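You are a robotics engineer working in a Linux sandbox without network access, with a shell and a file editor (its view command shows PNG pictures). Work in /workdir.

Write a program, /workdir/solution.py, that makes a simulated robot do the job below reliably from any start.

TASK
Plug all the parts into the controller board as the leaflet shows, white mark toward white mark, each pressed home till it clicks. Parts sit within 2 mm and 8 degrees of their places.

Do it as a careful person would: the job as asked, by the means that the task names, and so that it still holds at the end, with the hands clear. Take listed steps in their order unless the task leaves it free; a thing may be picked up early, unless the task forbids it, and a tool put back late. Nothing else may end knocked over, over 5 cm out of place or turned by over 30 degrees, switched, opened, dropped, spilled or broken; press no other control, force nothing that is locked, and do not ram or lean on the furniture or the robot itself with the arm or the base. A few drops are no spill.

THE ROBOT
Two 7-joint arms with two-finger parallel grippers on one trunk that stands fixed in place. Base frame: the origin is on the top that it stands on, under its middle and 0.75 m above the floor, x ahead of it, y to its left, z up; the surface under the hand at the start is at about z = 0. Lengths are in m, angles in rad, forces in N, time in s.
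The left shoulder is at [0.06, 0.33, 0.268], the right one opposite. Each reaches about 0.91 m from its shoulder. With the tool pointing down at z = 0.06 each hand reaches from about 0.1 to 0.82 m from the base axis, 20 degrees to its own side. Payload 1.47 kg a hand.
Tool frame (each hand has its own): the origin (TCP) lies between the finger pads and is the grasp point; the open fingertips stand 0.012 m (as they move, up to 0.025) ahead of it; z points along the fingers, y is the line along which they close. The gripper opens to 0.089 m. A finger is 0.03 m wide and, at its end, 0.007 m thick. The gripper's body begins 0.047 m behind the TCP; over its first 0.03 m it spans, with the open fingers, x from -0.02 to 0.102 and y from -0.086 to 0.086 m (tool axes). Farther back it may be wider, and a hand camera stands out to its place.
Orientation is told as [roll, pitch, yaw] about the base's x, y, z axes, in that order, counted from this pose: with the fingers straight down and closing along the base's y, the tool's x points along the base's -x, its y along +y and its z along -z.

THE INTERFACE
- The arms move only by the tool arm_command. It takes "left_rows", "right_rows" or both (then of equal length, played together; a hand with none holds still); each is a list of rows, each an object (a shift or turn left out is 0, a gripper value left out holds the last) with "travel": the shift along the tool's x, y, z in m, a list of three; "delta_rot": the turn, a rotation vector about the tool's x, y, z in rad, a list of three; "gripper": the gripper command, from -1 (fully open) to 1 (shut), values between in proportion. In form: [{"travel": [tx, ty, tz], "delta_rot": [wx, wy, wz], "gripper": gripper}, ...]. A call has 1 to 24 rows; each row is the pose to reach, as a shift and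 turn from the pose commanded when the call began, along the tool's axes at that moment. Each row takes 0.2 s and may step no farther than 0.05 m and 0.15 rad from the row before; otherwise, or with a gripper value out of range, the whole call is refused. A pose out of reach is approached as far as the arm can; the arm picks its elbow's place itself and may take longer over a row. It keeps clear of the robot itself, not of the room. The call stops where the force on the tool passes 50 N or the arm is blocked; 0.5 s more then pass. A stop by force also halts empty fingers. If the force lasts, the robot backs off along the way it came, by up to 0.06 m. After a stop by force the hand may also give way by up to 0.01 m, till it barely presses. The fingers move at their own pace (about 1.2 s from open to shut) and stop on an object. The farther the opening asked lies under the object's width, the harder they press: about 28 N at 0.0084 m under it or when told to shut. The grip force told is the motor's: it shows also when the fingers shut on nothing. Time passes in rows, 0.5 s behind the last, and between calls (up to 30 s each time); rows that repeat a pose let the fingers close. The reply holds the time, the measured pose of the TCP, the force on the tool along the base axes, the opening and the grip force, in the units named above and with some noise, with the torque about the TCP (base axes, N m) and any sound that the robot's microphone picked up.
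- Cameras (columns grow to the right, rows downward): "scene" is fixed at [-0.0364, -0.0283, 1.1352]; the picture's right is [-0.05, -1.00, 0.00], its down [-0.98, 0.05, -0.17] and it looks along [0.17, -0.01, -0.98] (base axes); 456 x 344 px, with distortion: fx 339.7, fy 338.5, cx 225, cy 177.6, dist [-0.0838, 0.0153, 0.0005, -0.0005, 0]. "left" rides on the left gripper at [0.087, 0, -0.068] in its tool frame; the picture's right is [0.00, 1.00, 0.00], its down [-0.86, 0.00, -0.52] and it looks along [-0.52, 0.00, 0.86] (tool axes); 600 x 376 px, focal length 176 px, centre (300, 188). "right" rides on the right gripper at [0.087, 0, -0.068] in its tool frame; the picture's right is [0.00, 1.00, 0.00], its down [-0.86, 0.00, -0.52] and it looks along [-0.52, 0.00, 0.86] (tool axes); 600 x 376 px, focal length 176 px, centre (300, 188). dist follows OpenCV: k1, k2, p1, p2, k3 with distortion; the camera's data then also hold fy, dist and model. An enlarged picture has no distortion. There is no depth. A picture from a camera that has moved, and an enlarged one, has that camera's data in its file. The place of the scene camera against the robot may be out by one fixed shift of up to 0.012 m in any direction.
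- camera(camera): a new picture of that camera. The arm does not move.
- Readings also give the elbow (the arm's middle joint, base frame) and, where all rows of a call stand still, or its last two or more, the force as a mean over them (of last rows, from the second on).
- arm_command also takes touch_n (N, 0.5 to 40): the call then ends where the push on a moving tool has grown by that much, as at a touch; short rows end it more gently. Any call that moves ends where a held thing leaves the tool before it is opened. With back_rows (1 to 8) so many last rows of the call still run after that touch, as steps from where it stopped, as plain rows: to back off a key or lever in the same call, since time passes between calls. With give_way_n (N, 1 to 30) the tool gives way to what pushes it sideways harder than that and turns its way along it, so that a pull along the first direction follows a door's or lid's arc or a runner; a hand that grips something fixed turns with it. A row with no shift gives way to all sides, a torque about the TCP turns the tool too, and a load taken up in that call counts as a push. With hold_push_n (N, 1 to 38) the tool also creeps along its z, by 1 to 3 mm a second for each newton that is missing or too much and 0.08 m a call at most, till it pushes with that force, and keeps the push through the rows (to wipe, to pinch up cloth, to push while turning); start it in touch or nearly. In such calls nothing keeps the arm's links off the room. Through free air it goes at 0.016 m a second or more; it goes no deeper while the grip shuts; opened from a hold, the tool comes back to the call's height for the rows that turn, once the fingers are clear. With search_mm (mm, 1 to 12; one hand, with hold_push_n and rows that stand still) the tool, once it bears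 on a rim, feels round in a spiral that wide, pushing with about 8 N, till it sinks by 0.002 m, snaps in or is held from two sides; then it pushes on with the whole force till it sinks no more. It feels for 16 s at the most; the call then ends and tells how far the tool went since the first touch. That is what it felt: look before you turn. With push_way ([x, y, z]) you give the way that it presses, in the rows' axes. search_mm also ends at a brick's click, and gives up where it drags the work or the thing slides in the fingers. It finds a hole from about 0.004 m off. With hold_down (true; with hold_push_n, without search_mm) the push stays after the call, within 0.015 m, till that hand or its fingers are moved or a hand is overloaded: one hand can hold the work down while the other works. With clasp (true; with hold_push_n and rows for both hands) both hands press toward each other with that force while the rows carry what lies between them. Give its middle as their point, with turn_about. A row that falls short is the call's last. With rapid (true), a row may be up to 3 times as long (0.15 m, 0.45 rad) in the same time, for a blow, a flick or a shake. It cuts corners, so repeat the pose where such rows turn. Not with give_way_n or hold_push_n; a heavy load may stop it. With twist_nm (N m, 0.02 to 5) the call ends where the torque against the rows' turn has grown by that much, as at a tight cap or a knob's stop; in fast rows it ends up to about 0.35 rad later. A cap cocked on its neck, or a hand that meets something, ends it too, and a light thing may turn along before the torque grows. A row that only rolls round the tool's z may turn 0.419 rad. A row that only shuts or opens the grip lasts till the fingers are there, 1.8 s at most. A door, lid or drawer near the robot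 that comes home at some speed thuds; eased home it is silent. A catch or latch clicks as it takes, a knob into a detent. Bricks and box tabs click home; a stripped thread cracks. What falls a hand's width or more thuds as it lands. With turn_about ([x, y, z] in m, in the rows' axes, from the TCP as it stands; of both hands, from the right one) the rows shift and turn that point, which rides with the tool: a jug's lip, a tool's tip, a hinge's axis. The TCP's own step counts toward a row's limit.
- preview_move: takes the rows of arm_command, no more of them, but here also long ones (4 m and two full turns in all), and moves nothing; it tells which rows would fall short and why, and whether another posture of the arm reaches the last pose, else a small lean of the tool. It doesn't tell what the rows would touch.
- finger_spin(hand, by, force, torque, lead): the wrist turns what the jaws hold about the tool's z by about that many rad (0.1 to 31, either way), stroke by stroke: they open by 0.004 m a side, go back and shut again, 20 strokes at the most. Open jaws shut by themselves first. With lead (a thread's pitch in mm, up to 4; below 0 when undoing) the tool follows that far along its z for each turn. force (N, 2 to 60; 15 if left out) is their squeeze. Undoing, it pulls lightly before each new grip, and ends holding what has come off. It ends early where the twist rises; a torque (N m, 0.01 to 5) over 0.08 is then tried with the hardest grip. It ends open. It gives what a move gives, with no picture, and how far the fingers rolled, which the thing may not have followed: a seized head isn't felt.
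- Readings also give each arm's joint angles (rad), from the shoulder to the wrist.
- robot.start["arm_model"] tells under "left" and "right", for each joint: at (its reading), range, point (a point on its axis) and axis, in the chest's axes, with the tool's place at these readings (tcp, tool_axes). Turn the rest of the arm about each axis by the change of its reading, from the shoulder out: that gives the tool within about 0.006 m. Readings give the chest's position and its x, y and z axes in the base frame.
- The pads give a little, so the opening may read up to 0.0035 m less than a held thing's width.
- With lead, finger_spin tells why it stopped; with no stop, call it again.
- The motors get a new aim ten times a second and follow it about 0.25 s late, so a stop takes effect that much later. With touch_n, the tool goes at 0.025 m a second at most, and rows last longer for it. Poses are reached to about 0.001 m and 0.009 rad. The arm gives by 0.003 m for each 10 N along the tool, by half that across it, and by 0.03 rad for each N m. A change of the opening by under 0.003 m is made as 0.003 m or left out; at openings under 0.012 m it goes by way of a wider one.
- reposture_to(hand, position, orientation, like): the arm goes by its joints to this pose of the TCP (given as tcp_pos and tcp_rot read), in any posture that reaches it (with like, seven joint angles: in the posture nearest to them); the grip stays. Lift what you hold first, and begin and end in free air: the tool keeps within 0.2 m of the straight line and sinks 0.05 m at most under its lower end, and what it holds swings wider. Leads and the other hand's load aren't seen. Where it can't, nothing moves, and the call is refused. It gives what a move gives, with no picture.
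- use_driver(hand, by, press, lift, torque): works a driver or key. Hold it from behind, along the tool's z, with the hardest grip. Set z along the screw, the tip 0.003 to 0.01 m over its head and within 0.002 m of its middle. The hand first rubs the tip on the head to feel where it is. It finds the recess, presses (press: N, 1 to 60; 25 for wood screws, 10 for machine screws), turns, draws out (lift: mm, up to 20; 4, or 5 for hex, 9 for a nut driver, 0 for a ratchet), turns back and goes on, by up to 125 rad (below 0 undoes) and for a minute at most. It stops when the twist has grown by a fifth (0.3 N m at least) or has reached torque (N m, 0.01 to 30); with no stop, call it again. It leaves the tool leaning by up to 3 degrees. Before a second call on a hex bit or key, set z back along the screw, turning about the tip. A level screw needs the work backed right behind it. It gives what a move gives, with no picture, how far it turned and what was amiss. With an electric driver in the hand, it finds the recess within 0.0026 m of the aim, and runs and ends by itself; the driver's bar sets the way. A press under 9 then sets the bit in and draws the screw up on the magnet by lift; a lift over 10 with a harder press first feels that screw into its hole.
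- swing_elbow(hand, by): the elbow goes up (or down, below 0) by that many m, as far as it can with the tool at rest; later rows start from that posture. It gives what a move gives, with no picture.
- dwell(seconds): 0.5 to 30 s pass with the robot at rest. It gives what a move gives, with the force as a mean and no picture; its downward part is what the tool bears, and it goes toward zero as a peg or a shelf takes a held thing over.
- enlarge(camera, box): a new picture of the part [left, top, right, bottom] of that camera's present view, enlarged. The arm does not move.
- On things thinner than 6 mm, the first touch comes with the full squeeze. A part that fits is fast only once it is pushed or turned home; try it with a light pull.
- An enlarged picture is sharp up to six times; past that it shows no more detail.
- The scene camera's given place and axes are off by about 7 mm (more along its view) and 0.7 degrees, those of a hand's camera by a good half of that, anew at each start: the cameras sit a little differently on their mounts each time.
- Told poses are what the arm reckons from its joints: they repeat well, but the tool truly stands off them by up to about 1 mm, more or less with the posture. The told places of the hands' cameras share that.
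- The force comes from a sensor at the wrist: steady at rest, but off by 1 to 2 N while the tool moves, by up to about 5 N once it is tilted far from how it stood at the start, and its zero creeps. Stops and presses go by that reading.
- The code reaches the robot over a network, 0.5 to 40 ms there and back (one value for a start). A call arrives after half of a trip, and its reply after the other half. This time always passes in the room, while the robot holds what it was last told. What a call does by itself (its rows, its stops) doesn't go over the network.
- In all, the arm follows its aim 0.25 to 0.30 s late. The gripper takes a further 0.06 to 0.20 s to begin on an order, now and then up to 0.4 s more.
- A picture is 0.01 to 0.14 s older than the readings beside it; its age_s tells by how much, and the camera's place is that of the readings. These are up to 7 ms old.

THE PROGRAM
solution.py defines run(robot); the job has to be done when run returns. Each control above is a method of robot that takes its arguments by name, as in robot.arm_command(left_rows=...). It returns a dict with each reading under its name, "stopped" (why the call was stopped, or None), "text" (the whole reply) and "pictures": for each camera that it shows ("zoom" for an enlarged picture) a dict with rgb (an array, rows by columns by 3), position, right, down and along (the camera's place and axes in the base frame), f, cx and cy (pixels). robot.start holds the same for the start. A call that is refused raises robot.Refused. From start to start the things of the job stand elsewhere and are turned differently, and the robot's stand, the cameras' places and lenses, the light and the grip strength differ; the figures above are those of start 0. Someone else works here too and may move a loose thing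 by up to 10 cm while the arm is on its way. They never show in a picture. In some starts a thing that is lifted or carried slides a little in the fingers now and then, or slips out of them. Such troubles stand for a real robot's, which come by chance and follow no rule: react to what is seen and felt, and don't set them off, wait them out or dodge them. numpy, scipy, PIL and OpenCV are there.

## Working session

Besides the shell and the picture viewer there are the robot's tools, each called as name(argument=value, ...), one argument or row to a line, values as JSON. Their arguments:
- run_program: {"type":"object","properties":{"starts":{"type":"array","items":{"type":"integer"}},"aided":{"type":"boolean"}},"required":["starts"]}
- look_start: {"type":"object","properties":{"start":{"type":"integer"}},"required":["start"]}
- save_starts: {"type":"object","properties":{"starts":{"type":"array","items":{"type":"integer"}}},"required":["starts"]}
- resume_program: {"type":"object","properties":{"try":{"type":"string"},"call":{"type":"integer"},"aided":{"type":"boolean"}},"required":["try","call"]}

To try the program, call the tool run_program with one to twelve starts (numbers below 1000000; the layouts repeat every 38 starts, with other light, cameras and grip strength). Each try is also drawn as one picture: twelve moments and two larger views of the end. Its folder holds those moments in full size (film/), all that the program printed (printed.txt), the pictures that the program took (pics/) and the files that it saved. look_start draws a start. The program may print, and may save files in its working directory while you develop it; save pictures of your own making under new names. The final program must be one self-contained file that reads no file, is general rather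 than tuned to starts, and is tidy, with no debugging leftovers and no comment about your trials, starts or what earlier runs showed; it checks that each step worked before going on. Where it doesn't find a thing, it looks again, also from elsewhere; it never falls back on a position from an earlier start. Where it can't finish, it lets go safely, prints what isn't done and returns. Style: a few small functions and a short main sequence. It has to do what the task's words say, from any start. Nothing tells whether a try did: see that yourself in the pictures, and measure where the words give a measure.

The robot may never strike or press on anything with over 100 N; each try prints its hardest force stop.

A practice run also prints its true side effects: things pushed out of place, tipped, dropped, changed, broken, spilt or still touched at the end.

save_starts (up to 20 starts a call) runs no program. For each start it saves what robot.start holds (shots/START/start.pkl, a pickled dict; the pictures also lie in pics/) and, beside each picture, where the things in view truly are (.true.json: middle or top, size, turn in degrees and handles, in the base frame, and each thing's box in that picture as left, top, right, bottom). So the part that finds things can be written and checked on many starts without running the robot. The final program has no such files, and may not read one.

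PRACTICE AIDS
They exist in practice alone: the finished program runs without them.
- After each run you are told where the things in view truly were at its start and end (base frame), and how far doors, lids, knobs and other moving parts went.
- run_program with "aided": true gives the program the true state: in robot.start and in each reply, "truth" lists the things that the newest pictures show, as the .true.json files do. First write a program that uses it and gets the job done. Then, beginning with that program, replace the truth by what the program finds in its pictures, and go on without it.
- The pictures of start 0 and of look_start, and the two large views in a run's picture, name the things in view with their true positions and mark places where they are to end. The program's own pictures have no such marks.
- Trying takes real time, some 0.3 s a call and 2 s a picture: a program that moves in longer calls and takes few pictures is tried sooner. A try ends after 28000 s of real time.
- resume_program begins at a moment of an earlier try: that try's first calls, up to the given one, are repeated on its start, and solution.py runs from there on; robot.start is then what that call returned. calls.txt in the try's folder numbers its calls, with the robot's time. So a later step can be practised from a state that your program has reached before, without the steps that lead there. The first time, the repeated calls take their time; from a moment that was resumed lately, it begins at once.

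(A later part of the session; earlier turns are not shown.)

```bash
cd /workdir && ls && ls src dev runs 2>/dev/null | head -150 && wc -l src/*.py
```

```text
dev
lg.sh
mk.sh
pics
runs
shots
solution.py
src
st.py
start0
tl.py
dev:
ba.py
ba2.py
base.py
carry.py
col.py
dims.py
e1.py
e2.py
e3.py
e4.py
e5.py
ed.py
epi.py
hooks.py
ins.py
k1.py
kin.py
ld.py
mont.py
s1.py
sock.py
sock2.py
sub.py
t_all.py
t_caught.py
t_close.py
t_cr.py
t_drop.py
t_elbow.py
t_elbow2.py
t_far.py
t_force.py
t_fp.py
t_joint.py
t_loop.py
t_map.py
t_near.py
t_plan.py
t_press.py
t_ref.py
t_replay.py
t_round.py
t_route.py
t_search.py
t_seek.py
t_show.py
t_single.py
t_width.py
t_yaw.py
x1.py
x2.py
x3.py
x4.py
x5.py
x6.py

runs:
002_start1
004_start0
005_start0
006_start0
007_start0
008_start0
008_start38
009_start0
010_start19
010_start7
011_start1
011_start10
011_start19
011_start28
011_start30
011_start7
012_start1
013_start1
014_start1
015_start1
016_start0
017_start11
017_start14
017_start16
017_start17
017_start20
017_start21
017_start22
017_start23
017_start25
017_start31
017_start37
017_start4
018_start0
018_start14
018_start16
018_start2
018_start21
018_start3
018_start5
018_start7
019_start2
019_start3
020_start11
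020_start2
021_start21
022_start21
022_start3
022_start30
022_start7
023_start30
023_start7
024_start39
024_start43
024_start49
024_start52
024_start55
024_start58
024_start61
024_start66
025_start42
025_start48
025_start50
025_start54
025_start60
025_start63
025_start69
025_start75
026_start13
026_start15
026_start18
026_start24
026_start26
026_start6
026_start8
026_start9
027_start18
027_start27
027_start29
027_start32
027_start33
027_start34
027_start35
027_start36
027_start57
027_start9

src:
a_head.py
b_kin.py
c_parts.py
d_view.py
   73 src/a_head.py
   48 src/b_kin.py
  144 src/c_parts.py
  125 src/d_view.py
  454 src/e_find.py
  254 src/f_plan.py
  239 src/g_arm.py
  246 src/h_job.py
 1583 total
```

```bash
cd /workdir && cat src/h_job.py
```

```text
# ---------------------------------------------------------------- the job

class Job:
    """Both arms, what they know of the table, and the sockets that are done."""

    def __init__(self, robot):
        self.arms = [Arm(robot, side) for side in SIDES]
        self.seated, self.barred, self.denied, self.places, self.bench, self.stale = [], [], [], [], None, True
        self.lookouts, self.mishaps = cycle([(0.31, 0.4), (0.25, 0.3), (0.35, 0.5)]), 0

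    def bring(self, arm, tool, lift=0, opening=OPEN):
        """Get the other arm out of the way and this one to a pose, or to so far over it."""
        room = Room(self.bench.heights() if self.bench else np.zeros(CELLS, np.float32))
        for other in self.arms:
            if other is not arm and not other.parked():
                other.travel(room, other.home)
        if arm:
            arm.travel(room, tool, lift, opening)

    def view_board(self, arm, ahead, middle):
        """A wide view from so far ahead over the board, which is thought to lie at that y, and its pose in that view."""
        for x, y in ((ahead, 0.1), (0.28, -0.1), (0.25, 0.25), (0.22, 0)):
            self.bring(arm, viewpoint((x, middle + y * arm.sign, 0.45), 0, 0.33))
            view = arm.scan(4, 3)
            if (board := find_board(view, find_marks(view, 0.2))) is not None:
                return view, raised(board, BOARD_TOP - board[2, 3])
        raise Lost('the board is not in sight')

    def calibrate(self, arm, overview, board):
        """Learn how the arm's camera sits and tints; give the board's pose as it then shows."""
        views = [overview]
        for x, y, yaw, pitch in ((-0.12, 0, 0, 0), (-0.08, -0.07, 1.57, 0.1), (-0.08, 0.07, -1.57, 0.1)):
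            self.bring(arm, viewpoint(apply(board, (x, y * arm.sign, 0.19)), yaw * arm.sign, pitch))
            views.append(arm.scan(2, 2))
        if (board := calibrate(arm, views, board)) is None:
            raise Lost("the board's marks are not clear")
        arm.cast = white_balance(overview, board)
        return board

    def survey(self):
        """Map the table and find the loose parts, each time from other places."""
        views, board = [], self.bench.board if self.bench else np.eye(4)
        ahead, aside = next(self.lookouts)
        for arm in self.arms:
            view, board = self.view_board(arm, ahead, board[1, 3])
            if arm.cast is None:
                board = self.calibrate(arm, view, board)
            self.bring(arm, viewpoint((ahead, board[1, 3] + aside * arm.sign, 0.45), 0, 0.33))
            views += [view, arm.scan(4, 3)]
        self.bench, self.barred, self.stale = Bench(*map_ground(views, board), board, self.seated), [], False
        self.bench.seek(views)
        self.suspect(board[:3, 3])

    def suspect(self, point):
        """Note the places where missing parts are to be sought: round a point first, then all over the table."""
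        places = grid([0.08, 0.32, 0.56], self.bench.board[1, 3] + np.array([-0.38, 0, 0.38]), [0.02]).reshape(-1, 3)
        self.places = [np.r_[point[:2], 0.02], *sorted(places, key=lambda place: np.linalg.norm(place - point))]

    def search(self, point):
        """Look for the missing parts round a point, from three sides."""
        arm, views = self.arms[int(point[1] < 0)], []
        for back, aside in ((0.13, -0.13), (0.02, 0), (0.13, 0.13)):
            x = np.clip(point[0] - back, 0.2, 0.45)
            with suppress(Barred):
                self.bring(arm, viewpoint((x, point[1] + aside, 0.38), 0, 0.35 - np.arctan2(point[0] - x, 0.36)))
                views.append(arm.look(point, 3))
                self.follow_board(sight_board(views[-1], self.bench.board, point))
        if len(views) > 1:
            self.bench.seek(views)

    def follow_board(self, board):
        """Take the board to be where it was just seen; if it has moved far, the rest of the map is stale."""
        if board is not None:
            self.stale |= not close(self.bench.board, board, 0.01, 0.1)
            self.bench.place(board)

    def examine(self, arm, part):
        """Look closely at a part from where the arm is, and from other sides in doubt or after mishaps."""
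        sides = iter(np.arctan2(-arm.tool[0, 1], arm.tool[1, 1]) + np.pi * np.array([1, 0.5, -0.5, 0.25, -0.25]))
        while self.bench.inspect(part, arm.look(part.middle(), 3)):
            for yaw in sides if self.bench.doubtful(part) or part.looks < min(self.mishaps, 3) else []:
                with suppress(Barred):
                    self.bring(arm, viewpoint(part.middle() + turn(2, yaw) @ (-0.13, 0, 0.18), yaw, 0))
                    break
            else:
                return
        self.bench.loose.remove(part)
        self.stale |= not any(map(part.near, self.denied))
        self.denied.append(part)
        raise Trouble(f'the {part.kind.name} is not where it seemed to be')

    def take(self, part, grip, exactly):
        """Come down round a part and close on it, if need be exactly as planned; give the grip as it has turned out."""
        arm, tool = grip.arm, part.pose @ np.linalg.inv(grip.hold)
        part.patches, part.looks = [], 0
        if not arm.reaches(tool):
            raise Barred(arm, tool)
        arm.command([row | {'gripper': 1 - 2 * (grip.width + 2 * PLAY) / OPEN} for row in arm.rows(raised(tool, HOVER))])
        arm.move(tool, touch_n=7)
        if down := arm.height_over(tool) < 0.004:
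            arm.grip(0)
        if not down or arm.empty() or exactly and abs(arm.width - grip.width) > 0.0022:
            arm.let_go()
            self.barred += [(arm, tool)] * (self.mishaps > 0)
            raise Trouble(f'the {part.kind.name} was not gripped')
        self.bench.loose.remove(part)
        hold = pose((np.linalg.inv(arm.tool) @ tool)[:3, 3] * (1, 0, 1)) @ grip.hold
        arm.load = apply(hold, part.kind.corners)
        return grip._replace(hold=hold)

    def set_down(self, kind, grip, goal):
        """Carry the held part to a place and let go of it there."""
        arm, tool = grip.arm, goal @ np.linalg.inv(grip.hold)
        self.bring(arm, tool, HOVER)
        if not arm.reaches(tool):
            raise Barred(arm, tool)
        arm.move(raised(tool, -MM), touch_n=5)
        arm.let_go()
        self.bench.loose.append(Part(kind, kind.settled(goal)))

    def sight(self, arm, point):
        """The board's pose as the arm's camera shows it near a point; if the marks are hidden, from nearer the robot."""
        for step_back in (0, 0.06, 0.06):
            if step_back:
                with suppress(Barred):
                    self.bring(arm, pose((-step_back, 0, step_back / 2)) @ arm.tool)
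            seen = sight_board(arm.look(point, 2), self.bench.board, point)
            if seen is not None or (seen := sight_board(arm.scan(3, 3), self.bench.board, point)) is not None:
                return seen
        raise Lost('the board is not where it was')

    def plug_in(self, socket, grip, seat):
        """Carry the held part to its socket and push it home."""
        arm, board = grip.arm, self.bench.board
        self.bring(arm, seat @ np.linalg.inv(grip.hold), HOVER)
        self.follow_board(self.sight(arm, seat[:3, 3]))
        seat = self.bench.board @ np.linalg.inv(board) @ seat
        tool = seat @ np.linalg.inv(grip.hold)
        if not close(self.bench.board, board, 0.01, 0.1):
            return self.plug_in(socket, grip, seat)
        if not arm.hovers(tool):
            self.bring(arm, tool, HOVER)
        if not arm.reaches(tool):
            raise Barred(arm, tool)
        if not arm.insert(tool, socket.kind.rim - socket.kind.foot):
            self.barred.append((arm, tool))
            raise Trouble(f'the {socket.kind.name} did not go in')
        off_seat = pose((arm.tool - tool)[:3, 3] * (1, 1, 0))
        arm.let_go()
        if not arm.clicked:
            self.press(arm, socket.kind, off_seat @ seat)

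    def press(self, arm, kind, seat):
        """Press a part that sits in its socket harder than the grip can, with the shut fingertips."""
        top = raised(seat, kind.size[2] + reach(0))
        tool = min((top @ pose(rotation=turn(2, yaw) @ DOWN) for yaw in np.arange(4) * np.pi / 2),
                   key=lambda tool: strain(inverse(arm.side, tool), arm.joints).min(initial=np.inf))
        self.bring(arm, tool, 0.04, opening=0)
        arm.move(raised(tool, 0.01), touch_n=5)
        if arm.move(raised(tool, -0.005), 0.0015, touch_n=4) and arm.height_over(tool) < 0.0055:
            arm.push_home(20, 30, 38, 38)
        arm.rise(tool[2, 3] + HOVER)
        if not arm.clicked:
            raise Trouble(f'the {kind.name} did not click')

    def put_back(self, part, grip):
        """After a failed step, return a part that is still held, or else lower it where it is; get the hand clear."""
        arm = grip.arm
        with suppress(Trouble):
            arm.rise(0.13)
            if len(arm.load):
                return self.set_down(part.kind, grip, part.pose)
        self.suspect(arm.tool[:3, 3])
        with suppress(Trouble):
            if len(arm.load):
                arm.move(raised(arm.tool, 0.02 - arm.tool[2, 3]), touch_n=5)
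                arm.let_go()
        arm.rise(0.13)

    def choose(self, socket):
        """A part for a socket, first one that has fallen on the board, and the next step with it."""
        def rank(part):
            return not self.bench.on_board(part.middle()), flips(part.kind, part.pose), not part.looks

        for part in sorted((part for part in self.bench.loose if part.kind is socket.kind), key=rank):
            if step := Planner(self.bench, self.arms, part, socket, self.barred).plan():
                return part, step
        raise Lost(f'no {socket.kind.name} is in sight and in reach')

    def advance(self, socket):
        """Do the next thing toward filling a socket: look at a part, set it down better, or plug it in."""
        part, step = self.choose(socket)
        arm, tool = step.grip.arm, part.pose @ np.linalg.inv(step.grip.hold)
        if not (part.looks and arm.hovers(tool)):
            self.bring(arm, tool, HOVER, step.grip.opening)
            return self.examine(arm, part)
        grip = self.take(part, step.grip, step.seats)
        try:
            arm.move(raised(tool, HOVER))
            self.plug_in(socket, grip, step.goal) if step.seats else self.set_down(part.kind, grip, step.goal)
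        except Trouble:
            self.put_back(part, grip)
            raise

    def heed_sounds(self, socket):
        """Count the socket in work as done if its part has clicked, and any that was heard to give up its part as not."""
        for arm in self.arms:
            for point in arm.pops[:len(self.seated)]:
                self.seated.remove(min(self.seated, key=lambda done: np.linalg.norm(done.seat(self.bench.board)[:3, 3] - point)))
                self.suspect(point)
            if arm.clicked:
                self.seated.append(socket)
            arm.clicked, arm.pops = False, []

    def fill(self, socket):
        """Work on a socket till its part has clicked, looking over the table again whenever something is amiss."""
        surveys = self.mishaps = 0
        for _ in range(80):
            try:
                if self.stale:
                    surveys += 1
                    self.survey()
                elif self.places and self.bench.missing():
                    self.search(self.places.pop(0))
                else:
                    self.advance(socket)
            except Barred as trouble:
                self.barred.append(trouble.args)
            except Trouble as trouble:
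                print(trouble)
                self.mishaps += 1
                self.stale |= isinstance(trouble, Lost)
            self.heed_sounds(socket)
            if socket in self.seated or self.stale and surveys == 5 or self.mishaps == 15:
                return


def run(robot):
    job = Job(robot)
    for socket in 2 * SOCKETS:
        if socket not in job.seated:
            job.fill(socket)
    with suppress(Trouble):
        job.bring(None, None)
    if left_over := [socket.kind.name for socket in SOCKETS if socket not in job.seated]:
        print('Not plugged in:', ', '.join(left_over))
```

```bash
cd /workdir && cat src/a_head.py src/b_kin.py src/g_arm.py
```

```text
"""Plug the loose parts into the controller board, in the leaflet's order, mark toward mark.

The hand cameras are calibrated on the board's white marks and map the table. Each part is found by
matching its shape to the pictures, stood up if it lies, and pressed into its socket till it clicks.
Poses are 4 x 4 matrices in the base frame; lengths are in metres unless a table says mm.
"""
import re
from collections import Counter, namedtuple
from contextlib import suppress
from functools import cached_property
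from itertools import cycle, pairwise, product

import cv2
import numpy as np
from scipy.optimize import least_squares, linear_sum_assignment, minimize
from scipy.sparse.csgraph import dijkstra
from scipy.spatial.transform import Rotation

MM = 0.001
UP = np.array([0, 0, 1.0])


# ---------------------------------------------------------------- geometry

def turn(axis, angle):
    """Rotation matrices about one coordinate axis."""
    angle = np.asarray(angle, float)
    matrix = np.zeros(angle.shape + (3, 3))
    i, j = (axis + 1) % 3, (axis + 2) % 3
    matrix[..., axis, axis] = 1
    matrix[..., i, i] = matrix[..., j, j] = np.cos(angle)
    matrix[..., j, i] = np.sin(angle)
    matrix[..., i, j] = -np.sin(angle)
    return matrix


def pose(position=(0, 0, 0), rotation=np.eye(3)):
    matrix = np.eye(4)
    matrix[:3, :3], matrix[:3, 3] = rotation, position
    return matrix


def apply(frame, points):
    return np.asarray(points) @ frame[:3, :3].T + frame[:3, 3]


def raised(frame, height):
    return pose((0, 0, height)) @ frame


def rotvec(rotation):
    return Rotation.from_matrix(rotation).as_rotvec()


def close(first, second, distance, angle):
    """Whether two poses differ by less than a distance and an angle."""
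    return (np.linalg.norm(first[:3, 3] - second[:3, 3]) < distance
            and (first[:3, :3] * second[:3, :3]).sum() > 1 + 2 * np.cos(angle))


def wrap(angle):
    return (angle + np.pi) % (2 * np.pi) - np.pi


def grid(*axes):
    return np.stack(np.meshgrid(*axes, indexing='ij'), -1)


def sheet(corner, shape, grain):
    """A level grid of points, rows along x and columns along y."""
    return corner + grain * grid(np.arange(shape[0]), np.arange(shape[1]), [0])[:, :, 0]


# ---------------------------------------------------------------- the arms' build

SIDES = {'left': 1, 'right': -1}
SHOULDER = {side: np.array([0.06, 0.33 * sign, 0.268]) for side, sign in SIDES.items()}
JOINT_SIGN = {'left': np.array([-1, 1, -1, 1, -1, 1, -1]), 'right': np.ones(7)}
UPPER_ARM, FOREARM, HAND = np.array([[0.0525, 0, 0.293], [-0.0775, 0, 0.3425], [-0.076, 0, 0.2468]])
JOINT_LOW = np.array([-3.054, -2.024, -3.054, -0.05, -3.054, -1.658, -3.054])
JOINT_HIGH = np.array([3.054, 2.059, 3.054, 3.159, 3.054, 3.106, 3.054])
DOWN = np.diag([-1.0, 1.0, -1.0])
CAMERA = np.array([0.087, 0, -0.068])


def forward(side, joints):
    """Elbow, wrist, TCP and tool axes at these joint angles."""
    q = np.moveaxis(joints * JOINT_SIGN[side], -1, 0)
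    upper = turn(2, q[0]) @ turn(1, q[1]) @ turn(2, q[2])
    fore = upper @ turn(1, q[3])
    hand = fore @ turn(2, q[4]) @ turn(1, q[5])
    elbow = SHOULDER[side] + upper @ UPPER_ARM
    wrist = elbow + fore @ FOREARM
    return elbow, wrist, wrist + hand @ HAND, hand @ turn(2, q[6] + np.pi)


def inverse(side, tool):
    """The postures that reach a tool pose without folding the arm onto itself, sampled over the last joint."""
    q7, branch = grid(np.linspace(-3, 3, 121), [1, -1]).reshape(-1, 2).T
    hand = tool[:3, :3] @ turn(2, np.pi - q7)
    reach = tool[:3, 3] - hand @ HAND - SHOULDER[side]
    a, b = np.linalg.norm(UPPER_ARM), np.linalg.norm(FOREARM)
    with np.errstate(invalid='ignore'):
        q4 = np.arccos(UPPER_ARM @ FOREARM / a / b) + np.arccos(((reach ** 2).sum(1) - a * a - b * b) / (2 * a * b))
        x, y, z = np.einsum('nji,nj->in', hand, reach)
        q6 = branch * np.arccos((turn(1, -q4) @ UPPER_ARM + FOREARM)[:, 2] / np.hypot(x, z)) - np.arctan2(x, z)
        q5 = np.pi - np.arctan2(y, x * np.cos(q6) + z * np.sin(q6))
        upper = hand @ turn(1, -q6) @ turn(2, -q5) @ turn(1, -q4)
        q = np.stack([np.arctan2(upper[:, 1, 2], upper[:, 0, 2]), np.arccos(upper[:, 2, 2]),
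                      np.arctan2(upper[:, 2, 1], -upper[:, 2, 0]), q4, q5, q6, q7], 1)
        q = wrap(np.vstack([q, q * [1, -1, 1, 1, 1, 1, 1] + [np.pi, 0, np.pi, 0, 0, 0, 0]])) * JOINT_SIGN[side]
        folded = q[:, 3] + 0.25 * np.maximum(np.abs(q[:, 5] - 1.1) - 0.7, 0) > 2.95
        return q[((q > JOINT_LOW + 0.06) & (q < JOINT_HIGH - 0.06)).all(1) & ~folded]


def viewpoint(camera, yaw, pitch):
    """The tool pose that puts the hand's camera at a point."""
    rotation = turn(2, yaw) @ turn(1, pitch) @ DOWN
    return pose(camera - rotation @ CAMERA, rotation)


# ---------------------------------------------------------------- moving an arm

# Where a part is tried on its socket, in steps of a little more than the lead-in's width.
TRIALS = [(0, 0), (-1, 0), (0, -1), (1, 0), (0, 1), (-1, -1), (1, -1), (1, 1), (-1, 1), (0, 0)]


class Trouble(Exception):
    """A step did not go as planned."""


class Lost(Trouble):
    """Something is not where it was last seen, so the table has to be mapped anew."""


class Barred(Trouble):
    """An arm can't get to a pose; the arguments are the arm and that pose."""


class Arm:
    """One arm with its hand and its camera.

    It keeps the points of what it holds, whether the part in work has clicked, and where it has heard others pop out.
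    """

    def __init__(self, robot, side):
        self.robot, self.side, self.sign = robot, side, SIDES[side]
        self.mount, self.cast, self.load, self.clicked, self.pops = np.eye(4), None, [], False, []
        self.home = viewpoint((0.2, 0.6 * self.sign, 0.47), 0.6 * self.sign, 0.2)
        self.note(robot.start)
        picture = robot.start['pictures'][side]
        self.lens = View(self, picture, picture['rgb'])
        self.eye = np.linalg.inv(self.tool) @ self.lens.told

    def note(self, reply):
        rotation = Rotation.from_euler('xyz', reply[f'{self.side}_tcp_rot']).as_matrix() @ DOWN
        self.tool = pose(reply[f'{self.side}_tcp_pos'], rotation)
        self.joints, self.width = np.array(reply[f'{self.side}_joint angles']), reply[f'{self.side}_grip_width']
        for sound in re.findall(r'\b(?:snap|pop)\b', reply['text']):
            if sound == 'pop' and not self.clicked:
                self.pops.append(self.tool[:3, 3])
            self.clicked = sound == 'snap'
        if len(self.load) and self.empty():
            self.load = []
            raise Trouble('a part has slipped out of the fingers')
        if len(self.load) and 'left the tool' in reply['text'] and not self.clicked:
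            raise Trouble('a part has shifted in the fingers')
        return reply['stopped']

    def empty(self):
        return self.width < 0.004

    def parked(self):
        return close(self.tool, self.home, 0.02, 0.2)

    def hovers(self, tool):
        return close(self.tool, raised(tool, HOVER), 0.02, 0.3)

    def rows(self, target, stride=0.03):
        """The rows of a straight move."""
        change = np.linalg.inv(self.tool) @ target
        shift, spin = change[:3, 3], rotvec(change[:3, :3])
        count = min(int(max(np.linalg.norm(shift) / stride, np.linalg.norm(spin) / 0.1)) + 1, 24)
        return [{'travel': (shift * share).tolist(), 'delta_rot': (spin * share).tolist()}
                for share in np.arange(1, count + 1) / count]

    def command(self, rows, **options):
        return self.note(self.robot.arm_command(**{f'{self.side}_rows': rows}, **options))

    def move(self, target, stride=0.03, **options):
        return self.command(self.rows(target, stride), **options)

    def reaches(self, target):
        return 'fall short' not in self.robot.preview_move(**{f'{self.side}_rows': self.rows(target)})['text']

    def grip(self, opening):
        return self.command([{'gripper': 1 - 2 * min(opening / OPEN, 1)}])

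    def spread(self, opening):
        if not len(self.load) and abs(opening - self.width) > 0.004:
            self.grip(opening)

    def rest(self, seconds=0.5):
        return self.note(self.robot.dwell(seconds=seconds))

    def route(self, room, tool, lift, refused):
        """Postures that lead through free air to so far over a pose, ending in one that suits going down to it."""
        def untried(joints):
            return all(np.abs(joints - other).max() > 0.3 for other in refused)

        def best(target, near, pull=20):
            joints = np.reshape(list(filter(untried, room.postures(self.side, target))), (-1, 7))
            return list(joints[np.argsort(strain(joints, near) + pull * np.abs(joints - near).max(1))[:1]])

        def cost(start, end):
            stops = pieces(self.side, start, end)
            if not (all(map(untried, stops)) and room.passable(self.side, start, end, points, [self.joints, goal])):
                return np.inf
            tcp = forward(self.side, np.linspace(start, end, 8))[2]
            detour = np.linalg.norm(tcp - self.tool[:3, 3], axis=1) + np.linalg.norm(tcp - target[:3, 3], axis=1)
            risk = len(self.load) and 30 * (detour.mean() - np.linalg.norm((target - self.tool)[:3, 3]))
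            return (len(stops) + np.abs(end - start).max()) * (1 + risk)

        def level(share, height):
            joints = self.joints + share * (goal - self.joints)
            return best(raised(pose((self.tool + share * (target - self.tool))[:3, 3], forward(self.side, joints)[3]), height), joints)

        points, target = np.vstack([BODY, fingers(self.width), *self.load]), raised(tool, lift)
        while (len(refused) < 8 and room.above(room.near, apply(target, points)) > 0
               and (goals := [joints for low in best(tool, self.joints, 0) for joints in best(target, low)])):
            goal = goals[0]
            over = [joints for near, low in ((self.joints, self.tool), (goal, target))
                    for height in (0.06, 0.15) for joints in best(raised(low, height), near)]
            between = [joints for share in (0.25, 0.5, 0.75) for joints in level(share, 0.03) if len(self.load)]
            drawn_in = [joints + share * (tucked(self.side, joints) - joints)
                        for joints in np.linspace(self.joints, goal, 3) for share in (0.15, 0.4, 1)]
            nodes = [self.joints, *over, *between, *drawn_in, goal]
            costs = [[cost(start, end) if i < j else 0 for j, end in enumerate(nodes)] for i, start in enumerate(nodes)]
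            _, before = dijkstra(costs, directed=False, indices=0, return_predecessors=True)
            path = [len(nodes) - 1]
            while path[0] > 0:
                path.insert(0, before[path[0]])
            if path[0] == 0:
                return [joints for i, j in pairwise(path) for joints in pieces(self.side, nodes[i], nodes[j])]
            refused.append(goal)
        raise Barred(self, tool)

    def travel(self, room, tool, lift=0, opening=OPEN):
        """Go by the joints to a pose, or to so far over it; an empty hand has an opening there."""
        self.spread(min(opening, self.width))
        refused = []
        while True:
            stops = self.route(room, tool, lift, refused)
            try:
                for joints in stops:
                    self.reposture(joints, raised(tool, lift) if joints is stops[-1] else None)
                return self.spread(opening)
            except self.robot.Refused:
                refused.append(joints)
                if len(refused) % 3 == 0 and self.joints[3] > 2.6:
                    self.unfold(room)

    def unfold(self, room):
        """Take the hand a little up and away from the shoulder, if there is room."""
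        outward = (self.tool[:3, 3] - SHOULDER[self.side]) * (1, 1, 0)
        target = pose(0.07 * outward / np.linalg.norm(outward) + 0.04 * UP) @ self.tool
        if room.gaps(target, self.width)[1] > 0.05:
            self.move(target, touch_n=7)

    def reposture(self, joints, tool=None, halvings=3):
        """Go to a posture, by halves if the robot refuses to make the move in one."""
        tool = pose(*forward(self.side, joints)[2:]) if tool is None else tool
        angles = Rotation.from_matrix(tool[:3, :3] @ DOWN).as_euler('xyz')
        try:
            reply = self.robot.reposture_to(hand=self.side, position=tool[:3, 3].tolist(), orientation=angles.tolist(), like=joints.tolist())
        except self.robot.Refused:
            if not (halvings and len(self.load)):
                raise
            self.reposture((self.joints + joints) / 2, None, halvings - 1)
            return self.reposture(joints, tool, halvings - 1)
        if self.note(reply):
            raise Lost(reply['stopped'])

    def enlarged(self, left, top, zoom):
        height, width = np.floor_divide(self.lens.rgb.shape[:2], zoom)
        box = [int(edge) for edge in (left, top, left + width, top + height)]
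        return self.robot.enlarge(camera=self.side, box=box)['pictures']['zoom']

    def look(self, point, zoom):
        """An enlarged view round a point."""
        self.rest()
        self.lens.told, size = self.tool @ self.eye, np.array(self.lens.rgb.shape[1::-1])
        picture = self.enlarged(*np.clip(self.lens.project(point) - size / zoom / 2, 0, size - size // zoom), zoom)
        return View(self, picture, picture['rgb'])

    def scan(self, zoom, rows):
        """A sharp wide view, put together from rows of enlarged pictures that are brought to one exposure."""
        def evened(tile, row, column):
            gain = whole[row * height:(row + 1) * height, column * width:(column + 1) * width].mean((0, 1)) / tile.mean((0, 1))
            return np.uint8(np.minimum(tile * gain, 255))

        self.rest(0.7)
        whole = self.robot.camera(camera=self.side)['pictures'][self.side]['rgb']
        height, width = np.floor_divide(whole.shape[:2], zoom)
        tiles = [[self.enlarged(column * width, row * height, zoom) for column in range(zoom)] for row in range(rows)]
        return View(self, tiles[0][0], np.vstack([np.hstack([evened(tile['rgb'], i, j) for j, tile in enumerate(row)])
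                                                  for i, row in enumerate(tiles)]))

    def height_over(self, tool):
        return (self.tool - tool)[2, 3]

    def push(self, force):
        """Push straight down with a force, giving way to the sides."""
        stopped = self.command([{}] * 10, hold_push_n=force, push_way=(-self.tool[2, :3]).tolist(), give_way_n=1)
        if stopped and not self.clicked:
            raise Barred(self, self.tool)

    def push_home(self, *forces):
        """Push with one force after the other till the click comes."""
        for force in forces:
            if not self.clicked:
                self.push(force)

    def holds(self):
        """Ease off by steps; tell whether the held part has clicked, or else stays put when it is nudged forward and back."""
        self.push(11)
        self.push_home(3)
        start = self.tool
        return self.clicked or all(self.move(pose((shift, 0, 0)) @ start, MM, touch_n=4) and close(self.tool, start, 0.002, 0.1)
                                   for shift in (0.006, -0.006))

    def insert(self, tool, depth):
        """Try the held part on and round a socket of this depth till it sinks in, and push it; tell whether it is in."""
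        for _ in range(2):
            self.move(raised(tool, depth + 0.004), touch_n=5)
            self.rest()
        if self.height_over(tool) > depth + 0.008:
            raise Lost('something is in the way')
        for aim in (pose((x * 1.6 * MM, y * 1.6 * MM, 0)) @ tool for x, y in TRIALS):
            self.move(pose((*aim[:2, 3], self.tool[2, 3] - MM), tool[:3, :3]), touch_n=5)
            self.move(raised(aim, -0.003), 0.0015, touch_n=4)
            self.push_home(7, 14)
            if self.clicked or self.height_over(tool) < 0.62 * depth + 0.8 * MM or self.holds():
                self.push_home(27)
                if self.holds():
                    return True
            self.rise(tool[2, 3] + depth + 0.01)
        return False

    def rise(self, height):
        """Go straight up to a height."""
        self.move(raised(self.tool, max(height - self.tool[2, 3], 0)))

    def let_go(self):
        """Open the fingers a little and rise clear."""
        self.load = []
        self.grip(self.width + 2 * PLAY)
        self.rise(self.tool[2, 3] + HOVER)
```

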